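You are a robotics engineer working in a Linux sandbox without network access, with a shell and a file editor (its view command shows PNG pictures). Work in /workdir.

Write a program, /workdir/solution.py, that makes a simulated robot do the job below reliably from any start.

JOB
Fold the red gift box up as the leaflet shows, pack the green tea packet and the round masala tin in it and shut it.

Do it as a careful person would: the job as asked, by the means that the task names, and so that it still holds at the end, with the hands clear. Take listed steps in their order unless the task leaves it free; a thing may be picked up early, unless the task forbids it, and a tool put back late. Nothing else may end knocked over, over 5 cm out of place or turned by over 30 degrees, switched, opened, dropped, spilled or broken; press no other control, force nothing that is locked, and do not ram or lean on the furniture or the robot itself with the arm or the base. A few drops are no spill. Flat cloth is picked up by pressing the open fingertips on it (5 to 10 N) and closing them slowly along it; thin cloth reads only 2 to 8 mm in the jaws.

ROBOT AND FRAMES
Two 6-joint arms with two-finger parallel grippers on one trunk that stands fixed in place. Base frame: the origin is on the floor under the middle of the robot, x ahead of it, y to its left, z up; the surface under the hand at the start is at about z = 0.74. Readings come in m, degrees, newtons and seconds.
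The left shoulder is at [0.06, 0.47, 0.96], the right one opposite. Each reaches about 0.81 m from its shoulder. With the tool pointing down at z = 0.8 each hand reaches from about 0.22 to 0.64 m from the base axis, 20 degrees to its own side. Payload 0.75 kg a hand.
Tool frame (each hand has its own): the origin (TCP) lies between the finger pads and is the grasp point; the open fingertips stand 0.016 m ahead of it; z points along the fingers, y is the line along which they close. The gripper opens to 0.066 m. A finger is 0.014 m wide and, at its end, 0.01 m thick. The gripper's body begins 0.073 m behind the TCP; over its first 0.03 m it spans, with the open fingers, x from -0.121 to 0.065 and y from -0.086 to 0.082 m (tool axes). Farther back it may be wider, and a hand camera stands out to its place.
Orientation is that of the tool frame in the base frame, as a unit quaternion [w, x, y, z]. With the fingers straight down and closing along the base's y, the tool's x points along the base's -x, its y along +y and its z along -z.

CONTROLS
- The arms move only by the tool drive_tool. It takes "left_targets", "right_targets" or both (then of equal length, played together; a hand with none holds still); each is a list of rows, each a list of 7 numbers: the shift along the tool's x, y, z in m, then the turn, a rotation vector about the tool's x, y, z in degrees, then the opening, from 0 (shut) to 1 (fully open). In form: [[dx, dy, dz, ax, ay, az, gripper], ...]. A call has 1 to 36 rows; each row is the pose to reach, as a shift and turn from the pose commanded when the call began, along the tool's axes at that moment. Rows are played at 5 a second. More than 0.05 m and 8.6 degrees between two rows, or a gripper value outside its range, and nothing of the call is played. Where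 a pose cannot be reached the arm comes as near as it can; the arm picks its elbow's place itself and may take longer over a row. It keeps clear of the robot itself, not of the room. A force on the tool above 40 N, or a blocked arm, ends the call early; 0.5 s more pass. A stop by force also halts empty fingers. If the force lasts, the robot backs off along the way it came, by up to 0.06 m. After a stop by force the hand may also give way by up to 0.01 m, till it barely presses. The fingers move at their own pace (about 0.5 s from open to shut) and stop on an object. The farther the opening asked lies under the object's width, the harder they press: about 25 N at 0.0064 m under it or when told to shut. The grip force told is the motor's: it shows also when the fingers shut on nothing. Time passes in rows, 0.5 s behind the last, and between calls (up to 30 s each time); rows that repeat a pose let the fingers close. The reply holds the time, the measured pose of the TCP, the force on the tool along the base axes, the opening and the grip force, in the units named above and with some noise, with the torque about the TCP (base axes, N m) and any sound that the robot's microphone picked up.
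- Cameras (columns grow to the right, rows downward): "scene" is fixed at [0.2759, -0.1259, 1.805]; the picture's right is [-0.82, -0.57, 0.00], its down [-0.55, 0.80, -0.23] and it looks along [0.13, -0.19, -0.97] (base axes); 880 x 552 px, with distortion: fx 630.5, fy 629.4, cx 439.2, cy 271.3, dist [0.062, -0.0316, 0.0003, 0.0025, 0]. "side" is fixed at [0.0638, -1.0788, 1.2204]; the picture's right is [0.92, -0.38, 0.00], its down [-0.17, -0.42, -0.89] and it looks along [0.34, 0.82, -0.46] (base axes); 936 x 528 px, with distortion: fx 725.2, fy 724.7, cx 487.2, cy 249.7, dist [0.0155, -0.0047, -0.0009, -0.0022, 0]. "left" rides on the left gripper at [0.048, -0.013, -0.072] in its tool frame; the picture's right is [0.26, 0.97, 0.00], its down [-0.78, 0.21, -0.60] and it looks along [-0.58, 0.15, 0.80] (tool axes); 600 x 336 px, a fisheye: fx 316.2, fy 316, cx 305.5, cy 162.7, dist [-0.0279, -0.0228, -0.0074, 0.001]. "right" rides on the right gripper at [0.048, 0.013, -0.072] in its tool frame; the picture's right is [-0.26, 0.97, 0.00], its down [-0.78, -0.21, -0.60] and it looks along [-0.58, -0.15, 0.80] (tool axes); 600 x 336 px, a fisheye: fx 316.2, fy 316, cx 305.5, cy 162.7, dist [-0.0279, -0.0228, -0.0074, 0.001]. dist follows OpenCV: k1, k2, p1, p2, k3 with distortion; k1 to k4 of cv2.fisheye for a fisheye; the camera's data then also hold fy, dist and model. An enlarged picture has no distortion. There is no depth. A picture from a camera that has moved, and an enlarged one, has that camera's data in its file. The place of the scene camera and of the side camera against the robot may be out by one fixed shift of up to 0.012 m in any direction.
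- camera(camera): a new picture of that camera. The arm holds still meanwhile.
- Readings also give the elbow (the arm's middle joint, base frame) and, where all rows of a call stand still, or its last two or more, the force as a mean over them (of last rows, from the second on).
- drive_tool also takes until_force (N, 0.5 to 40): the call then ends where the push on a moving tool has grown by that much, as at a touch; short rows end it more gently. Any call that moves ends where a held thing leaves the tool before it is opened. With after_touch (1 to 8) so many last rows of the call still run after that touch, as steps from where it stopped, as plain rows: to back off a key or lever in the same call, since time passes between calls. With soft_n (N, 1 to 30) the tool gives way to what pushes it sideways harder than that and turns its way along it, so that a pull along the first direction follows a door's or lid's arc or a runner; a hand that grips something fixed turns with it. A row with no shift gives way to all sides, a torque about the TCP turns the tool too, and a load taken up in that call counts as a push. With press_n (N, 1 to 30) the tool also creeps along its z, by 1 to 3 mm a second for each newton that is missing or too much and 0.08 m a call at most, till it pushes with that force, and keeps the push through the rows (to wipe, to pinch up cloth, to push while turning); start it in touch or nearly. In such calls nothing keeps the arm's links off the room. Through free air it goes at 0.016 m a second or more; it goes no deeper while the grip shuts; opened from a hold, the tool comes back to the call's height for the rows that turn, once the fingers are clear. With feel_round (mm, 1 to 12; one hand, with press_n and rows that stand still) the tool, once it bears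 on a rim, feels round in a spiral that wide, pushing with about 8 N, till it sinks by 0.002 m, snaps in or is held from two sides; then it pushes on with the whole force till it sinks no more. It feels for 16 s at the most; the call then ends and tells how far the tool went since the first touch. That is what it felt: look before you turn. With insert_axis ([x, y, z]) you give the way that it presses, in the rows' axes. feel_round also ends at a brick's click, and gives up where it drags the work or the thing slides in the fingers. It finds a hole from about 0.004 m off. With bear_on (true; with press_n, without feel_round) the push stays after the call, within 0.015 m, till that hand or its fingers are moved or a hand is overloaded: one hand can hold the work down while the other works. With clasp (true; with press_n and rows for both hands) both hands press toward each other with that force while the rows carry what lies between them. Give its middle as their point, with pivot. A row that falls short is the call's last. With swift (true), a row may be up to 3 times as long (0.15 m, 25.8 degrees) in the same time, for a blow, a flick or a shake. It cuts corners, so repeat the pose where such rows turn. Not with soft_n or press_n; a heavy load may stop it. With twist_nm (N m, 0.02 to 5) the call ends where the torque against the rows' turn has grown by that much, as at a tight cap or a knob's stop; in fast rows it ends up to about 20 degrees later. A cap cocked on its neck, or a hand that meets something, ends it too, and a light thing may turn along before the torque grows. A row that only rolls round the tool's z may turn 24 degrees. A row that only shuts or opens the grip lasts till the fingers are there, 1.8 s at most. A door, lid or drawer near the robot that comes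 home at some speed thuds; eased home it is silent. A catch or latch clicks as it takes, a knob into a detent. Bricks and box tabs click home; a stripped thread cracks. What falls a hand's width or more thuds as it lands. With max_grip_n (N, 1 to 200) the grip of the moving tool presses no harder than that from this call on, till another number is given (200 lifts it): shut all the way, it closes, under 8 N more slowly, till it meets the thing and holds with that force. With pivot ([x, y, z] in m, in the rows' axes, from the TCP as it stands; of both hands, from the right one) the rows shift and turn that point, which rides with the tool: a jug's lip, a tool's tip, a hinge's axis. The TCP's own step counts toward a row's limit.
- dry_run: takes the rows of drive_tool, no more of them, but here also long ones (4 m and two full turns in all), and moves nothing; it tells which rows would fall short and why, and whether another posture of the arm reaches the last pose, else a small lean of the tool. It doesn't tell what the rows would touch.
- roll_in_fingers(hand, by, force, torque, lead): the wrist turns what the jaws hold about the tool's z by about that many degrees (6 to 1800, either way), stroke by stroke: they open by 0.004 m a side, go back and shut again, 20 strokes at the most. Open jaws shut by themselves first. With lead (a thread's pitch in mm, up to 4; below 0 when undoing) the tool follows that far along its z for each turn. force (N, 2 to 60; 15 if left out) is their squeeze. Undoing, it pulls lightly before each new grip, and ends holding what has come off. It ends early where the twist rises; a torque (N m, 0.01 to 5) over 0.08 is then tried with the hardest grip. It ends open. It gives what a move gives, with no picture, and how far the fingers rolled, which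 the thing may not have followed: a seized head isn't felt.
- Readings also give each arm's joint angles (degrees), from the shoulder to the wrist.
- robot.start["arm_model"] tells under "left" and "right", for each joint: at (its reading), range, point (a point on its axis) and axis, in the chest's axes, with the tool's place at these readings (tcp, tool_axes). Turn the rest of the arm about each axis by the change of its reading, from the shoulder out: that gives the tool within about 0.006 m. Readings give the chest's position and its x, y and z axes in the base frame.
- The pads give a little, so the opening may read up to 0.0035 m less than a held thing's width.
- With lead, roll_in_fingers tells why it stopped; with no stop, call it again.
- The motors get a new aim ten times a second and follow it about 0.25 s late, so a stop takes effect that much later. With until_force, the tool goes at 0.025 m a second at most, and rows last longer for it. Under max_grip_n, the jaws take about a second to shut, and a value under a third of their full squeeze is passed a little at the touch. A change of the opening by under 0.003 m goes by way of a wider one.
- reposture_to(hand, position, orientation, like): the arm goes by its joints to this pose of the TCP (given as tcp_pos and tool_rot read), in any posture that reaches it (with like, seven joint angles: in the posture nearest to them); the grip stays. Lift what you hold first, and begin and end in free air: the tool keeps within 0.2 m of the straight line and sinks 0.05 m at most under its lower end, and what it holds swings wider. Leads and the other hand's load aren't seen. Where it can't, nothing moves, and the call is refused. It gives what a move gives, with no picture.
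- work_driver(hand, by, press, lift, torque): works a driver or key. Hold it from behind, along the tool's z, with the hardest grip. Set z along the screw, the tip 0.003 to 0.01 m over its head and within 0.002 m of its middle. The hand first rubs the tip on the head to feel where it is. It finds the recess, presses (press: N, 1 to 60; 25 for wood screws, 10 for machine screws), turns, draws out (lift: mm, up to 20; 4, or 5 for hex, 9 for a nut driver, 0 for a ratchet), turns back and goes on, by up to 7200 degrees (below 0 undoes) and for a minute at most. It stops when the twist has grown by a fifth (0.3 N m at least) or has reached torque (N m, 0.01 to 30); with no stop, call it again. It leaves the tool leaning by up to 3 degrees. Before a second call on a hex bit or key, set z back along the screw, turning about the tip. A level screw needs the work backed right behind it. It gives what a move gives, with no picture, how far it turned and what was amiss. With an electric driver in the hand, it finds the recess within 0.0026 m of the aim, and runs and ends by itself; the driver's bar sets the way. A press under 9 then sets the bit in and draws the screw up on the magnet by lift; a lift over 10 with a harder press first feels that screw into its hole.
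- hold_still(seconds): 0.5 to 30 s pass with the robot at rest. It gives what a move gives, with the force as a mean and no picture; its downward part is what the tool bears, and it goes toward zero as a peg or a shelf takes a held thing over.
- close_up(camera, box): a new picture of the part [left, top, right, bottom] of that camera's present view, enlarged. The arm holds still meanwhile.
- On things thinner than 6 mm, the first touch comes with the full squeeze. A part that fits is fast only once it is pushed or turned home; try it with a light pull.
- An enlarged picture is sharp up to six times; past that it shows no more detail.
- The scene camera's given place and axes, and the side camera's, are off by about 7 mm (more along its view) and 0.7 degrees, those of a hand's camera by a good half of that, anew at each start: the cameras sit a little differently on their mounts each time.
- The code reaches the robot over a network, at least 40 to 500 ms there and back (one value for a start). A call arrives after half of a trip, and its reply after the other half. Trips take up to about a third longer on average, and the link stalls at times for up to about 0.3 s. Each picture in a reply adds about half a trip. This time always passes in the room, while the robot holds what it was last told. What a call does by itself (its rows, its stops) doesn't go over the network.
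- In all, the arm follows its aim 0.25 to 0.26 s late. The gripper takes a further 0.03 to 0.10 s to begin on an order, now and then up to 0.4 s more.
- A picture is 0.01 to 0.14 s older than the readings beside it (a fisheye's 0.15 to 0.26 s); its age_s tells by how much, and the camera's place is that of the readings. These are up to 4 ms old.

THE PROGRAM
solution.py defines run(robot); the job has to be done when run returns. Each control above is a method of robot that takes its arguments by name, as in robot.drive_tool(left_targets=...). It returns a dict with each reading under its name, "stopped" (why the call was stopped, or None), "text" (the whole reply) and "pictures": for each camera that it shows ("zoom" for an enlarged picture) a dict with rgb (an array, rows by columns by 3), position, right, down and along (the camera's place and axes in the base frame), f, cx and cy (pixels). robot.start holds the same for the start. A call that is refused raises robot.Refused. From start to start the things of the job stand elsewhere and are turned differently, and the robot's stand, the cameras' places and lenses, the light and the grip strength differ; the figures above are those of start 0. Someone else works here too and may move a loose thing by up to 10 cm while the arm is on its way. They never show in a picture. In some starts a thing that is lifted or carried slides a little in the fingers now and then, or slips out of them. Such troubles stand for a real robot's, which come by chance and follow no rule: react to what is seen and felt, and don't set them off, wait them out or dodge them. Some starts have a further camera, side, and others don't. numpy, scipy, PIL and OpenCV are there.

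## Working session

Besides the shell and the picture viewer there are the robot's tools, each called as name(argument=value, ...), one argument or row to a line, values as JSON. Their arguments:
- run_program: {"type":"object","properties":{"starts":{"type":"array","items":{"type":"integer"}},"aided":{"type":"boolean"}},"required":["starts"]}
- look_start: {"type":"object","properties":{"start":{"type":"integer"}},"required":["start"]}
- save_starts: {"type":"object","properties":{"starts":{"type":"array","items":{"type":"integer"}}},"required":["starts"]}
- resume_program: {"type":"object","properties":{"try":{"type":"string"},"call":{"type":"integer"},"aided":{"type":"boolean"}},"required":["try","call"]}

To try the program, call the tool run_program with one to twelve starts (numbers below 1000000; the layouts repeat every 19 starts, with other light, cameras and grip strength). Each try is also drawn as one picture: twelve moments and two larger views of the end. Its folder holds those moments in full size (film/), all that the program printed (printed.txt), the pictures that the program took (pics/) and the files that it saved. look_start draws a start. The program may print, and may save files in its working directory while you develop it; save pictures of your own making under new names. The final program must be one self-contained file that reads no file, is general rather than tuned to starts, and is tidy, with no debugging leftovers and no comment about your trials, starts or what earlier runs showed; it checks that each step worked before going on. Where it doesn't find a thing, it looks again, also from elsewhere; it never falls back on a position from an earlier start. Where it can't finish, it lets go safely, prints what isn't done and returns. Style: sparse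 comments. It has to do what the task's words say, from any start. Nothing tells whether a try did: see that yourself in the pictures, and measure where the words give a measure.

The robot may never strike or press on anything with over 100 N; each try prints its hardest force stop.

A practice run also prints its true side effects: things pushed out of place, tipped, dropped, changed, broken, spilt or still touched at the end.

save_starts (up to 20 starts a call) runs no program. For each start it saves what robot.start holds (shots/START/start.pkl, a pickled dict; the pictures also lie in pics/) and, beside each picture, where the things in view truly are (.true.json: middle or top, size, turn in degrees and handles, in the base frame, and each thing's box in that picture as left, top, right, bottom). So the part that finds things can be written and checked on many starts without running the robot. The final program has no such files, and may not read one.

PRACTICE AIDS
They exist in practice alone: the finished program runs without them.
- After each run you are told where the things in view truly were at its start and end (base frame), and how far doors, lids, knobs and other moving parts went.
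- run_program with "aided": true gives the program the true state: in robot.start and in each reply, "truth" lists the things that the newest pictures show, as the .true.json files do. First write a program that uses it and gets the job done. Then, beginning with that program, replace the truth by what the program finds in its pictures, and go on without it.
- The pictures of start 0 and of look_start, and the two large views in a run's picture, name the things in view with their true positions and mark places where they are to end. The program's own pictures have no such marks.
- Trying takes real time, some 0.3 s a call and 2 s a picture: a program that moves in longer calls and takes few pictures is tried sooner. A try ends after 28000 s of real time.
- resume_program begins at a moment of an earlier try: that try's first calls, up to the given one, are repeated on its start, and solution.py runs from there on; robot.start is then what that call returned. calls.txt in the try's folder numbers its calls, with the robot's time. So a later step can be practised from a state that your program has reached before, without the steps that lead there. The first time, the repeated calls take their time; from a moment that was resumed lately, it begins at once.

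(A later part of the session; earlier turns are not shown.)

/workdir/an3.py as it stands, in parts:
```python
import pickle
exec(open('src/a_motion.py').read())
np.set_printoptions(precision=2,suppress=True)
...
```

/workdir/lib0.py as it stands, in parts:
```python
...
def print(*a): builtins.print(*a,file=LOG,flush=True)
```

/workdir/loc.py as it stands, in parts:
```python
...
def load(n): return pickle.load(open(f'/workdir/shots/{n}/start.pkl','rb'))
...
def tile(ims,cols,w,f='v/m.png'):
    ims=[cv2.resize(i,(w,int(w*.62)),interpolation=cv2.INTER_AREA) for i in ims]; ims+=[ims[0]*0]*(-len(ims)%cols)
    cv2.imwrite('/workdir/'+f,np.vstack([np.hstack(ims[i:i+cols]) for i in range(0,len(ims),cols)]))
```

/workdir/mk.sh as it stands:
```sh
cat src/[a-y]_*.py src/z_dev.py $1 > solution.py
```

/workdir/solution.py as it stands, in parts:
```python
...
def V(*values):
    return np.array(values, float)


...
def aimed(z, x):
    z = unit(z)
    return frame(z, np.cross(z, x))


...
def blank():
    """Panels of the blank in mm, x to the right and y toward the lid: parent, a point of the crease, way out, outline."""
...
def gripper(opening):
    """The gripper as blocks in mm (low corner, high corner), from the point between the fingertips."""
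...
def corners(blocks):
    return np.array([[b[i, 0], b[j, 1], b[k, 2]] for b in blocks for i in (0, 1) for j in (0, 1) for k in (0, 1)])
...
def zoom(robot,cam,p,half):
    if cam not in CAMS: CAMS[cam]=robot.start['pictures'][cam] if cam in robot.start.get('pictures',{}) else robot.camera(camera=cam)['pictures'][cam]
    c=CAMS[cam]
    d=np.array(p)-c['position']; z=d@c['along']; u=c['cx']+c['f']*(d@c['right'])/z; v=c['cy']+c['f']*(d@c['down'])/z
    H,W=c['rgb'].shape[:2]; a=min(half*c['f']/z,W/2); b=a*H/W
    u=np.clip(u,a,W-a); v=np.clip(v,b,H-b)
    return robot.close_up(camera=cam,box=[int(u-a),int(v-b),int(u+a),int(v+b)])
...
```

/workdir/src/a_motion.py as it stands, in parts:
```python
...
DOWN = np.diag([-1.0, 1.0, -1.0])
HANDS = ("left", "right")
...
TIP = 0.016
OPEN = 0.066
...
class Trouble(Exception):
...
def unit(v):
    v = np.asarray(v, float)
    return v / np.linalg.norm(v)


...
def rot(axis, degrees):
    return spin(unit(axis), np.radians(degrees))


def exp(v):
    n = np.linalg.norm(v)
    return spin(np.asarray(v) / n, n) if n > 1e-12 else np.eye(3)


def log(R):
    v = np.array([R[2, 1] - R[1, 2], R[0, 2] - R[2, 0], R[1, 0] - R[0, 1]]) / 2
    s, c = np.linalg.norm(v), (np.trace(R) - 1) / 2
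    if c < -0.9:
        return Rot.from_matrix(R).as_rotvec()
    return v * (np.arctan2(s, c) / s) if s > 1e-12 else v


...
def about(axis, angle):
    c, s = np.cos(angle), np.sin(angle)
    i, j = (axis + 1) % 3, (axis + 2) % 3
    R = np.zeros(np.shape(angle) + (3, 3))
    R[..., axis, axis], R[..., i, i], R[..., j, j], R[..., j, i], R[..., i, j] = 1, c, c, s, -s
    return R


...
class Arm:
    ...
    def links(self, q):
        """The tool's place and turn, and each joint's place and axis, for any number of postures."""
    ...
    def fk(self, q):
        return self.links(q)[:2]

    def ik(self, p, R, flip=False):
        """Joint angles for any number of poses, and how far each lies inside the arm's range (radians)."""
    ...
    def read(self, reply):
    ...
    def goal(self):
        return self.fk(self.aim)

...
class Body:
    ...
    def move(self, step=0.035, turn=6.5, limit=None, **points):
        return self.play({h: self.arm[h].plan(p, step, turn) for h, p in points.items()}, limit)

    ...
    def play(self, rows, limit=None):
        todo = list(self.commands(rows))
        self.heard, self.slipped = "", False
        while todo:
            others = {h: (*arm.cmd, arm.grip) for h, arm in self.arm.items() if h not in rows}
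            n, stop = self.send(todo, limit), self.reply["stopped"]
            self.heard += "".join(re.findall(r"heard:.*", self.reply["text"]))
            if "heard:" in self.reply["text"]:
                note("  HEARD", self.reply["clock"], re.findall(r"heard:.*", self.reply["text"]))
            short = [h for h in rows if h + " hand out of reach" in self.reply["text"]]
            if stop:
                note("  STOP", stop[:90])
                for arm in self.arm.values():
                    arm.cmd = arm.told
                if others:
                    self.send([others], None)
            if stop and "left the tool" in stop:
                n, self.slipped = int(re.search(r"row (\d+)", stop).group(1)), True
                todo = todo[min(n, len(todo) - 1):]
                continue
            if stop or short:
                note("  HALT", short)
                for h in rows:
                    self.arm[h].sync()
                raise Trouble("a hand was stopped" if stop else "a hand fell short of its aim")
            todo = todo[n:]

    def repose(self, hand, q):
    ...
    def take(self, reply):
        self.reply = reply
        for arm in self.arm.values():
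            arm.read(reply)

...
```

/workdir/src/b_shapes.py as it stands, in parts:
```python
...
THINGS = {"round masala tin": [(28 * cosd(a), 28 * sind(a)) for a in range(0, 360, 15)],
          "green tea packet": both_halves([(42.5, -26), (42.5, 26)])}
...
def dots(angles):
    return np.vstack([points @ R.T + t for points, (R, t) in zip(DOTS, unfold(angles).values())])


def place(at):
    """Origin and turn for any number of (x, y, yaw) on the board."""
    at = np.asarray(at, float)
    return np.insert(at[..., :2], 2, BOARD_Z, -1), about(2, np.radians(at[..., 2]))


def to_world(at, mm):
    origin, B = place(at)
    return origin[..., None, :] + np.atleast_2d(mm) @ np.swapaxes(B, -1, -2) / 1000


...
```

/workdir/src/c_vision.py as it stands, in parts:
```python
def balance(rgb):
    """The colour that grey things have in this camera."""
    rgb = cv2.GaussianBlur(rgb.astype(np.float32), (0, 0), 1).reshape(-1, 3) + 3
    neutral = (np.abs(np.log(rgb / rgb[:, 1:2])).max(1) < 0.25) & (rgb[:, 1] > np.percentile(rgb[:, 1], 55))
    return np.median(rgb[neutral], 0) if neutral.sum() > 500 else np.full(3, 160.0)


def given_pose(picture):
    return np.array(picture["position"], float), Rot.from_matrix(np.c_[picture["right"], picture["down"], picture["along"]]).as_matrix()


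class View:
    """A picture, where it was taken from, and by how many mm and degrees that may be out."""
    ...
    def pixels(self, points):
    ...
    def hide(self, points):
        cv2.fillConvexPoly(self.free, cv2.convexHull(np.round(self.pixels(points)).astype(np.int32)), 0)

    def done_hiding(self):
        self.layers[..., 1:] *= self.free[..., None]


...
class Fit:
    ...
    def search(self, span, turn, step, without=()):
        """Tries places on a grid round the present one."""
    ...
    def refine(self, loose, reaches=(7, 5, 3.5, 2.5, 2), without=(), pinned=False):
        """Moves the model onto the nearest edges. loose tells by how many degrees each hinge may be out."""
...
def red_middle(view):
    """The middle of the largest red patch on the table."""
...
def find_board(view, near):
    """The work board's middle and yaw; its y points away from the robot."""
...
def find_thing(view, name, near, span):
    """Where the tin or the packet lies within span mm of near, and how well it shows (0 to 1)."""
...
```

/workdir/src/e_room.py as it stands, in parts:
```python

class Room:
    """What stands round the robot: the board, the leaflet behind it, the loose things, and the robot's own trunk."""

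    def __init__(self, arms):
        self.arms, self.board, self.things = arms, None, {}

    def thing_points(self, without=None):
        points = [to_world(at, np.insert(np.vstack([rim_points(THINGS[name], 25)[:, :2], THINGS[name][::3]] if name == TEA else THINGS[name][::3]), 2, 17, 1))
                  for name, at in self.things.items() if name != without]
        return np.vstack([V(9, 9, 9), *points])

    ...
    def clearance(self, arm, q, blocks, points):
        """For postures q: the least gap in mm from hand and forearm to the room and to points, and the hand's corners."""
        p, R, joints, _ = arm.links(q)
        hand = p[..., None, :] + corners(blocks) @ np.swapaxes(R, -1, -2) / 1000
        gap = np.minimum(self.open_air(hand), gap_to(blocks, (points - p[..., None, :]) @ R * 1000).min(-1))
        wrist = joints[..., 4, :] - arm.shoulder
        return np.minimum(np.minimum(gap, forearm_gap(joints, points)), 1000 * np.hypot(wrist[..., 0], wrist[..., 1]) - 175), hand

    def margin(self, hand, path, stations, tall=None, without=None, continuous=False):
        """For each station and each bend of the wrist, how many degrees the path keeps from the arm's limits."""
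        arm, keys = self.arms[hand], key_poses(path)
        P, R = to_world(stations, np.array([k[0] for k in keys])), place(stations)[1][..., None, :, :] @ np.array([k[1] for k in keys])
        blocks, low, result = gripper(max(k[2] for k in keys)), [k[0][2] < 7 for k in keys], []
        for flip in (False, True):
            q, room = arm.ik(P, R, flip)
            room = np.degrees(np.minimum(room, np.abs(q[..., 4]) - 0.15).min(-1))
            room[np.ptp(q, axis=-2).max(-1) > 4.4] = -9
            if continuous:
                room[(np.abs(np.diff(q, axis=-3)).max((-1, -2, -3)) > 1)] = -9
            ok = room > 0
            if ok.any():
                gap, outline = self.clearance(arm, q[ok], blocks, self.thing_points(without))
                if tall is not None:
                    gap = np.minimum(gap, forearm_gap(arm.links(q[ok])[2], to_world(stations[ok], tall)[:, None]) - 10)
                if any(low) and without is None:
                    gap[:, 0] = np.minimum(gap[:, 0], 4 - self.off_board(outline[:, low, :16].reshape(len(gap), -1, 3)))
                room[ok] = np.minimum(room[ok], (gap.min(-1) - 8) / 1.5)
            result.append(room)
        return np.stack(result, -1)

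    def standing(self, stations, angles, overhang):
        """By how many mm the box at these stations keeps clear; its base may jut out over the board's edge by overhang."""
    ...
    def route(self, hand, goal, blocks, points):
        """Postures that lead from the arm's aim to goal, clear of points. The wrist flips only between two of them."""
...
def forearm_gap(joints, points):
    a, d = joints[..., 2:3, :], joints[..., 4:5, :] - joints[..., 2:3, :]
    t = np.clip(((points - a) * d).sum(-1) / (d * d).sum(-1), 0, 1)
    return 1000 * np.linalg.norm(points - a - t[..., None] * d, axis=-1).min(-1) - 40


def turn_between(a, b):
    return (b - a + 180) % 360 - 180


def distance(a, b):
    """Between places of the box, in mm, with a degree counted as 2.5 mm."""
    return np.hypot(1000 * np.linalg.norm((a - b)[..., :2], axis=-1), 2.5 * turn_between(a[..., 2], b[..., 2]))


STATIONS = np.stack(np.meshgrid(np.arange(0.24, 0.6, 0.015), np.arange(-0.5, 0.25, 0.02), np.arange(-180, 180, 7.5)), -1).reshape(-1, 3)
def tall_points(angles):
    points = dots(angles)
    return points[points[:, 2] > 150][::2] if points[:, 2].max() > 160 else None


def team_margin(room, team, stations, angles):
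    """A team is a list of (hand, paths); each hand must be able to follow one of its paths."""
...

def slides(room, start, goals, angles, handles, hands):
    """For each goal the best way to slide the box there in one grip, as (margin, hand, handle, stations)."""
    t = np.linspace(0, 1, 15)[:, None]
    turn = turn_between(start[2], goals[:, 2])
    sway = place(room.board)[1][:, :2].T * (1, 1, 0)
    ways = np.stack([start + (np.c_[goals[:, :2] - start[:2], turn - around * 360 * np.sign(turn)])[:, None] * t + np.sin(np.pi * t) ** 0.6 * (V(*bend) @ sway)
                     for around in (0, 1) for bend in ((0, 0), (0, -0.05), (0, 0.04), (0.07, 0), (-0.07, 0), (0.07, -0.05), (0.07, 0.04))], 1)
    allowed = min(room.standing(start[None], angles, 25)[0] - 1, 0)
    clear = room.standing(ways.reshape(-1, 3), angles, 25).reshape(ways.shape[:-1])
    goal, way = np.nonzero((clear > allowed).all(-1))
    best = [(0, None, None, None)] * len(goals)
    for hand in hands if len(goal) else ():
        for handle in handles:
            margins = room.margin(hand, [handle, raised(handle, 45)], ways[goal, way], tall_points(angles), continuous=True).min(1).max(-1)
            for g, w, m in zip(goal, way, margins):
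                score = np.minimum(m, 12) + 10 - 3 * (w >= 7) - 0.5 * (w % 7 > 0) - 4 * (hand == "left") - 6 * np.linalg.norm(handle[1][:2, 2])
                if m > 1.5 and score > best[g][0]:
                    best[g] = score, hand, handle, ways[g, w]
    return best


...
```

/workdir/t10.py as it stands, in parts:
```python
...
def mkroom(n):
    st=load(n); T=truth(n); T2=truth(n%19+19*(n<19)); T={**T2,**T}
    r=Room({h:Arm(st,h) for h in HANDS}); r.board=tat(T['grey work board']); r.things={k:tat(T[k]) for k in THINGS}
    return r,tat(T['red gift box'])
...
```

```bash
cd /workdir && python3 - <<'E'
s=open('src/e_room.py').read()
a=s.index("def slides(")
s=s[:a]+'''def find_slide(room, start, goal, angles, handles):
    """A hand, a handle and a row of stations that take the box to goal in one grip, or None."""
    t = np.linspace(0, 1, 17)[:, None]
    turn = turn_between(start[2], goal[2])
    along, across = place(room.board)[1].T[:2]
    bends = ((0, 0), (0, -0.04), (0, 0.04), (0.07, 0), (-0.07, 0), (0.07, -0.05), (0.07, 0.04), (0, -0.08))
    ways = np.array([start + np.r_[goal[:2] - start[:2], total] * t + np.minimum(2 * np.sin(np.pi * t), 1) * (a * along + b * across)
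                     for total in (turn, turn - 360 * np.sign(turn)) if abs(total) < 250 for a, b in bends])
    clear = room.standing(ways.reshape(-1, 3), angles, 25).reshape(ways.shape[:-1])
    ways = ways[(clear > min(clear[0, 0] - 1, 0)).all(-1)]
    length = distance(ways[:, 1:], ways[:, :-1]).sum(1)
    for hand in ("right", "left") if len(ways) else ():
        margins = np.array([room.margin(hand, [handle], ways, tall_points(angles), continuous=True).min(1).max(-1) for handle in handles])
        score = np.minimum(margins, 12) - 0.03 * length - 0.3 * np.arange(len(handles))[:, None] - 999 * (margins < 1.5)
        if score.max() > -500:
            handle, way = np.unravel_index(score.argmax(), score.shape)
            return hand, handles[handle], ways[way]
    return None


def good_stations(room, at, angles, teams, near):
    """Stations that suit one of the teams, the best first, as (cost, station, team). Staying put is cheapest."""
    stations = np.vstack([at, STATIONS[room.standing(STATIONS, angles, -3) > 0]])
    cost = 70 + 0.15 * distance(stations, at) + (0 if near is None else 0.8 * distance(stations, V(*near)))
    cost[0] -= 70 if room.standing(at[None], angles, 12)[0] > -15 else -200
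    found = []
    for chunk in np.array_split(np.argsort(cost), len(cost) // 400 + 1):
        if len(found) > 30 and cost[chunk[0]] > min(f[0] for f in found):
            break
        margins = np.array([team_margin(room, team, stations[chunk], angles) for team in teams])
        found += [(cost[i] + 14 * max(9 - m.max(), 0), stations[i], m.argmax()) for i, m in zip(chunk, margins.T) if m.max() > 1.5]
    spread = []
    for entry in sorted(found, key=lambda f: f[0]):
        if len(spread) < 14 and all(distance(entry[1], other[1]) > 18 + 3 * len(spread) for other in spread):
            spread.append(entry)
    return spread


def plan_station(room, at, angles, teams, handles, near=None):
    """A team's index and the next slide toward a good station for it; no slide if the box may stay."""
    goals = good_stations(room, at, angles, teams, near)
    if not goals:
        raise NoRoom("there is no place on the board where the hands reach the box")

    def direct(goals):
        for _, station, team in goals:
            slide = None if distance(station, at) < 1 else find_slide(room, at, station, angles, handles)
            if slide or distance(station, at) < 1:
                return team, slide
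        return None

    def by_a_stop():
        stops = STATIONS[room.standing(STATIONS, angles, 5) > 0]
        legs = np.c_[distance(stops, at), distance(stops, goals[0][1])]
        for stop in stops[np.argsort(legs.sum(1) + 0.3 * legs.max(1))[:2000:50]]:
            slide = find_slide(room, at, stop, angles, handles)
            if slide and any(find_slide(room, stop, goal[1], angles, handles) for goal in goals[:2]):
                return goals[0][2], slide
        return None

    best = sum(goal[0] < goals[0][0] + 90 for goal in goals)
    plan = direct(goals[:best]) or by_a_stop() or direct(goals[best:])
    if not plan:
        raise NoRoom("the box can't be slid to a place where the hands reach it")
    return plan
'''
s=s.replace("to_world(stations[ok], tall)[:, None]) - 10)","to_world(stations[ok], tall)[:, None]))").replace("axis=-1).min(-1) - 40","axis=-1).min(-1) - 30")
s=s.replace("\n\nclass Room:","\n\nclass NoRoom(Trouble):\n    pass\n\n\nclass Room:",1)
open('src/e_room.py','w').write(s)
s=open('src/a_motion.py').read()
s=s.replace('''            if "heard:" in self.reply["text"]:
                note("  HEARD", self.reply["clock"], re.findall(r"heard:.*", self.reply["text"]))
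''','')
s=s.replace('''                note("  STOP", stop[:90])\n''','').replace('''                note("  HALT", short)\n''','')
open('src/a_motion.py','w').write(s)
E
cat > src/f_eyes.py <<'E'


class Eyes:
    """The cameras, with their places and the arms' joint offsets learned from views of the flat blank."""

    def __init__(self, robot, body):
        self.robot, self.body, self.scene = robot, body, robot.start["pictures"]["scene"]
        self.grey = {name: balance(picture["rgb"]) for name, picture in robot.start["pictures"].items()}
        self.fix = {name: np.zeros(6) for name in (*HANDS, "scene")}
        self.mount, self.sightings = {}, []
        for hand in HANDS:
            (p, R), (eye, C) = body.arm[hand].told, given_pose(robot.start["pictures"][hand])
            self.mount[hand] = (eye - p) @ R, R.T @ C

    def pose(self, camera, q=None, picture=None):
        fix = self.fix[camera]
        if camera == "scene":
            eye, C = given_pose(picture or self.scene)
            return eye + fix[:3], exp(fix[3:]) @ C
        arm, (eye, C) = self.body.arm[camera], self.mount[camera]
        p, R = arm.fk((arm.q if q is None else q) + arm.offset)
        return p + R @ (eye + fix[:3]), R @ exp(fix[3:]) @ C

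    def view(self, camera, picture=None):
        picture = picture or self.robot.camera(camera=camera)["pictures"][camera]
        view = View(picture, *self.pose(camera, picture=picture), self.grey[camera], (1.5, 0.2) if camera == "scene" else (0.7, 0.25))
        for hand, arm in self.body.arm.items():
            p, R, joints, _ = arm.links(arm.q + arm.offset)
            parts = list(p + corners(gripper(arm.width * 1000)).reshape(-1, 8, 3) @ R.T / 1000) if hand != camera else []
            if camera == "scene":
                ball = 0.035 * np.r_[np.eye(3), -np.eye(3)]
                parts += [np.r_[a + ball, b + ball] for a, b in (joints[1:3], joints[[2, 4]])]
            for part in parts:
                if ((part - view.eye) @ view.R[:, 2]).min() > 0.03:
                    view.hide(part)
        view.done_hiding()
        return view

    def zoom(self, points):
        """The scene camera's view, enlarged to these points."""
        whole = View({**self.scene, "rgb": self.scene["rgb"][:4, :4]}, *self.pose("scene"), self.grey["scene"], None)
        uv, size = whole.pixels(points), V(*self.scene["rgb"].shape[1::-1])
        half = size * np.clip(((np.ptp(uv, axis=0) + 50) / size).max(), 0.2, 1) / 2
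        middle = np.clip((uv.min(0) + uv.max(0)) / 2, half, size - half)
        box = [int(v) for v in (*(middle - half), *(middle + half))]
        return self.view("scene", self.robot.close_up(camera="scene", box=box)["pictures"]["zoom"])

    def sight(self, camera, view, at):
        """Records where the camera stands against the flat blank, if the blank shows well enough."""
        view.slack = (15, 3)
        fit = Fit([view], at, {})
        fit.search(48, 9, 8)
        fit.refine({}, (14, 10, 7, 5, 3.5, 2.5, 2, 2), pinned=True)
        found, seen = (count.sum() for count in fit.score())
        if found < max(60, 0.6 * seen):
            return False
        origin, B = place(fit.at)
        origin, B = origin + B @ fit.drift[0, :3] / 1000, B @ exp(np.radians(fit.drift[0, 3:]))
        spread = 3 * fit.doubt[3:, 3:] + np.diag(np.repeat((0.3, 0.1) if camera == "scene" else (0.8, 0.2), 3) ** 2)
        q = None if camera == "scene" else self.body.arm[camera].q
        turn = view.R.T @ self.pose(camera, q)[1]
        self.sightings.append((camera, q, (view.eye - origin) @ B, B.T @ view.R @ turn, np.linalg.inv(np.linalg.cholesky(spread))))
        return True

    def adjust(self, at):
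        """Fits the blank's place, the cameras' places and the joint offsets to all sightings."""
        arms = self.body.arm
        prior = np.r_[np.tile(np.r_[np.radians([1, 1.5, 1.5, 2.5, 2.5, 2.5]), [0.003] * 3, np.radians([0.3] * 3)], 2), [0.009] * 3, np.radians([0.5] * 3)]

        def apply(x):
            for k, hand in enumerate(HANDS):
                arms[hand].offset, self.fix[hand] = (x[:30] * prior)[12 * k:12 * k + 12].reshape(2, 6)
            self.fix["scene"] = x[24:30] * prior[24:]
            return at + x[30:] * (0.01, 0.01, 1)

        def residuals(x):
            origin, B = place(apply(x))
            rows = [x[:30]]
            for camera, q, eye, C, weight in self.sightings:
                p, R = self.pose(camera, q)
                r = weight @ np.r_[(p - R @ C.T @ eye - origin) @ B * 1000, np.degrees(log(B.T @ R @ C.T))]
                rows.append(r / (1 + r @ r / 40) ** 0.25)
            return np.concatenate(rows)

        before = {hand: arm.offset for hand, arm in arms.items()}
        start = np.r_[np.concatenate([np.r_[arms[h].offset, self.fix[h]] for h in HANDS] + [self.fix["scene"]]) / prior, 0, 0, 0]
        at = apply(least_squares(residuals, start, ftol=1e-4).x)
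        for hand, arm in arms.items():
            arm.aim = arm.aim + arm.offset - before[hand]
        return at
E
cat > src/g_worker.py <<'E'


class Worker:
    """Moves the hands about the box and keeps track of it."""

    def __init__(self, robot):
        self.robot, self.body = robot, Body(robot)
        self.arm, self.eyes = self.body.arm, Eyes(robot, self.body)
        self.room = Room(self.arm)
        self.at, self.angles, self.holding = None, {}, {}

    def wait(self, seconds=0.5):
        self.body.take(self.robot.hold_still(seconds=seconds))

    def world(self, points, at=None):
        origin, B = place(self.at if at is None else at)
        return [(origin + B @ p / 1000, B @ R, None if g is None else g / 1000, -n * Z if np.isscalar(n) else B @ n) for p, R, g, n in points]

    def go(self, hand, points, step=0.035, limit=None, at=None):
        self.body.move(step=step, limit=limit, **{hand: self.world(points, at)})

    def obstacles(self, hand, without=None):
        other = self.arm[partner(hand)]
        p, R, joints, _ = other.links(other.aim)
        blocks = gripper(other.width * 1000)
        points = [p + np.r_[corners(blocks), blocks.mean(1)] @ R.T / 1000, np.linspace(joints[2], joints[4], 8) - 0.03 * Z, self.room.thing_points(without)]
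        return np.vstack(points + ([] if self.at is None else [to_world(self.at, dots(self.angles))]))

    def travel(self, hand, goal, opening=None, load=None):
        arm = self.arm[hand]
        blocks = gripper(1000 * max(opening or 0, arm.width), bool(load))
        nodes, rows = self.room.route(hand, goal, blocks, self.obstacles(hand, load)), []
        arm.bias = 0.3 * arm.bias
        for a, b in zip(nodes, nodes[1:]):
            if a[4] * b[4] < 0:
                if rows:
                    self.body.play({hand: rows})
                self.body.repose(hand, b)
                rows = []
                continue
            p, R = arm.fk(np.linspace(a, b, 21))
            turn = np.degrees(np.arccos(np.clip(((R[1:] * R[:-1]).sum((1, 2)) - 1) / 2, -1, 1)))
            n = int(20 * max(np.linalg.norm(np.diff(p, axis=0), axis=1).max() / 0.04, turn.max() / 7.5) * (1.3 if load else 1)) + 1
            rows += [(q, arm.grip, 0 * Z) for q in np.linspace(a, b, n + 1)[1:]]
        rows.append((goal, arm.grip, 0 * Z))
        if opening is not None:
            rows[len(rows) // 2:] = [(q, opening, push) for q, _, push in rows[len(rows) // 2:]]
        self.body.play({hand: rows}, None if load else 200)

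    def park(self, hand):
        arm = self.arm[hand]
        p = V(0.3, 0.42 if hand == "left" else -0.47, 1.0)
        q = arm.ik(p, rot(Z, 40 if hand == "left" else -40) @ DOWN, False)[0]
        if np.abs(q - arm.aim).max() > 0.1:
            self.travel(hand, q)

    def viewpoints(self, hand, count):
        """Postures, as unlike as can be, from which the hand's camera sees the blank."""
        arm, rng = self.arm[hand], np.random.default_rng(0)
        roll, bearing, tilt, far, aside = rng.random((5, 3000))
        R = about(2, 2 * np.pi * bearing) @ about(1, np.radians(55) * tilt) @ about(2, 2 * np.pi * roll) @ DOWN
        eye = self.eyes.mount[hand][0]
        ray = R @ unit(-eye * (0.8, 1, 1))
        target = to_world(self.at, V(0, 60, 0)) + aside[:, None] * 0.1 * unit((arm.shoulder - place(self.at)[0]) * (1, 1, 0))
        p = target - ray * (0.2 + 0.25 * far[:, None] ** 2) - R @ eye
        q, room = arm.ik(p, R, rng.random(3000) < 0.2)
        ok = (room > 0.1) & (np.abs(q[:, 4]) > 0.35) & (p[:, 2] > 0.82) & (ray[:, 2] < -0.5)
        q, far = q[ok], far[ok]
        gap, outline = self.room.clearance(arm, q, gripper(66), self.obstacles(hand)[::3])
        ok = (gap > 35) & (outline[..., 2].min(-1) > 0.8) & (far <= np.percentile(far, 45))
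        q, chosen = q[ok], [arm.aim]
        for k in range(min(count, len(q))):
            unlike = np.linalg.norm((q[:, None] - chosen) * (3, 3, 3, 1, 1.5, 0.7), axis=-1).min(1)
            chosen.append(q[(unlike * ((q[:, 4] < 0) == (hand == "right" and k >= count - 3))).argmax()])
        tour = [chosen.pop(0)]
        while chosen:
            tour.append(chosen.pop(np.argmin([np.abs(c - tour[-1]).max() + 9 * (c[4] * tour[-1][4] < 0) for c in chosen])))
        return tour[1:]

    def find_blank(self, view):
        fit = Fit([view], red_middle(view) * (1, 1, 0), {})
        fit.search(130, 180, 13)
        fit.search(15, 6, 5)
        fit.refine({})
        found, seen = (count.sum() for count in fit.score())
        if found < max(100, 0.55 * seen):
            raise Trouble("the flat box is not in sight")
        self.at = fit.at

    def find_things(self, views):
        for name in THINGS:
            at, score = max((find_thing(view, name, self.room.board, 480) for view in views), key=lambda found: found[1])
            at, score = find_thing(self.eyes.zoom(to_world(at, V((-60, -60, 17), (60, 60, 17)))), name, at, 24)
            if score > 0.4:
                self.room.things[name] = at

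    def calibrate(self):
        eyes = self.eyes
        view = eyes.view("scene", eyes.scene)
        self.room.board = find_board(view, red_middle(view))
        for hand in HANDS:
            self.body.repose(hand, self.arm[hand].aim)
            self.park(hand)
        self.wait()
        self.find_blank(eyes.view("scene"))
        eyes.sight("scene", eyes.zoom(to_world(self.at, dots({}))), self.at)
        for hand, count in (("left", LEFT_VIEWS), ("right", RIGHT_VIEWS)):
            for q in self.viewpoints(hand, count):
                self.travel(hand, q, OPEN)
                self.wait()
                if eyes.sight(hand, eyes.view(hand), self.at):
                    self.at = eyes.adjust(self.at)
            self.park(hand)
        self.wait()
        view = eyes.view("scene")
        self.room.board = find_board(view, self.room.board)
        self.find_things([view])


def partner(hand):
    return HANDS[hand == "left"]
E
cp src/z_dev.py src_old_dev.py
cat > src/z_dev.py <<'E'


import time, pickle, traceback
np.set_printoptions(precision=3,suppress=True,linewidth=200)
LOG=open('log.txt','a')
def note(*a): print(*a,file=LOG,flush=True)
class Spy:
    """counts calls, keeps truth, logs stops"""
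    def __init__(s,robot,n=0):
        s._r=robot; s.start=robot.start; s.Refused=robot.Refused; s.n=n; s.T={}; s.clock=0; s.upd(robot.start)
    def upd(s,r):
        s.clock=r.get('clock',s.clock)
        for t in r.get('truth') or []: s.T[t['name'].replace('red gift box','').strip()]=dict(t,n=s.n)
    def __getattr__(s,k):
        f=getattr(s._r,k)
        def g(**a):
            r=f(**a); s.n+=1; s.upd(r)
            if r.get('stopped'): note('  STOP',s.n,r['stopped'][:110])
            for m in re.findall(r'heard:.*|.*out of reach.*',r['text']) if k!='dry_run' else []: note('  TEXT',s.n,m[:150])
            return r
        return g
    def at(s,n=''): t=s.T[n]; return V(*t['centre'][:2],t['yaw'])
def dump(name,obj): pickle.dump(obj,open(name+'.pkl','wb'))
E
cat > e50.py <<'E'
LEFT_VIEWS,RIGHT_VIEWS=9,18
def run(robot):
    robot=Spy(robot); w=Worker(robot); data=[]
    s0=w.eyes.sight
    def sight(cam,view,at):
        ok=s0(cam,view,at); data.append(dict(cam=cam,pic=view.picture,ok=ok,at=at,reply={k:v for k,v in w.body.reply.items() if k!='pictures'},q=None if cam=='scene' else w.arm[cam].q,way=None if cam=='scene' else w.arm[cam].way,eye=view.eye,R=view.R)); note(robot.n,robot.clock,cam,ok); return ok
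    w.eyes.sight=sight
    try: w.calibrate()
    except Exception: note(traceback.format_exc())
    dump('calib',dict(data=data,sight=w.eyes.sightings,T=robot.T,at=w.at))
    note('box',(w.at-robot.at())*(1000,1000,1),'board',(w.room.board-robot.at('grey work board'))*(1000,1000,1),[(k[:5],(v-robot.at(k))*(1000,1000,1)) for k,v in w.room.things.items()])
    for h in HANDS: note(h,np.degrees(w.arm[h].offset).round(1),w.eyes.fix[h]*V(1000,1000,1000,57,57,57))
    a=w.arm['right']; p0,R0=a.cmd
    def probe(pts):
        rows=[[*map(float,R0.T@(p-TIP*R[:,2]-p0+TIP*R0[:,2])),*map(float,np.degrees(log(R0.T@R))),1.0] for p,R in pts]
        try: return robot.dry_run(right_targets=rows)['text']
        except Exception as e: return str(e)
    if abs(robot.at()[0]-.384)<.002:
        R=aimed(-Z,Y)
        for x in (.27,.25,.23,.21,.19,.15):
            note(x,probe([(V(.3,-.15,.95),R),(V(x,-.15,.95),R)]+[(V(x,-.15,z),R) for z in np.arange(.87,.715,-.01)])[:400])
E
sh mk.sh e50.py && python3 -c "import ast;ast.parse(open('solution.py').read())" && cat > t12.py <<'E'
from t10 import *
class R: pass
for n in (16,13,0,4):
    rb=R(); rb.start=load(n); w=Worker(rb); w.room,w.at=mkroom(n); w.room.arms=w.arm
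    for h in HANDS:
        t0=time.time(); q=w.arm[h].ik(V(0.3,0.42 if h=='left' else -.47,1.0),rot(Z,40 if h=='left' else -40)@DOWN,False)[0]
        r=w.room.route(h,q,gripper(66),w.obstacles(h)); w.arm[h].aim=q; print(n,h,np.degrees(q).round(),len(r),'%.1f'%(time.time()-t0))
    for h,c in (('left',9),('right',18)):
        t0=time.time(); vs=w.viewpoints(h,c); L=[]; q0=w.arm[h].aim
        for q in vs: L.append(len(w.room.route(h,q,gripper(66),w.obstacles(h)))); w.arm[h].aim=q
        w.arm[h].aim=q0; print(h,L,'%.1f'%(time.time()-t0))
E
python3 t12.py
```

```text
16 left [-12. -21. 120.   0.  81. -52.] 2 0.2
16 right [  0. -22. 121.   0.  81.  40.] 2 0.3
left [2, 2, 2, 2, 2, 2, 2, 2, 2] 2.3
right [2, 2, 2, 2, 2, 2, 2, 2, 2, 2, 2, 2, 2, 2, 2, 3, 2, 2] 6.3
13 left [-12. -21. 120.   0.  81. -52.] 2 0.3
13 right [ -0. -22. 120.   0.  81.  40.] 2 0.2
left [2, 2, 2, 2, 2, 2] 1.3
right [2, 2, 2, 2, 2, 2, 2, 2, 2, 2, 2, 2, 2, 2, 2, 3, 2, 2] 5.4
0 left [-12. -21. 120.   0.  81. -52.] 2 0.3
0 right [ -0. -22. 121.   0.  81.  40.] 2 0.0
left [2, 2, 4, 2] 1.7
right [2, 2, 2, 2, 2, 2, 2, 2, 2, 2, 2, 2, 2, 2, 2, 2, 2, 2] 6.9
4 left [-12. -21. 120.   0.  81. -52.] 2 0.2
4 right [ -0. -22. 121.   0.  81.  40.] 2 0.3
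left [2, 2, 2, 2, 2, 2, 2, 2, 2] 2.2
right [2, 2, 2, 2, 2, 2, 2, 2, 2, 2, 2, 2, 2, 2, 3, 3, 2, 2] 6.9
```

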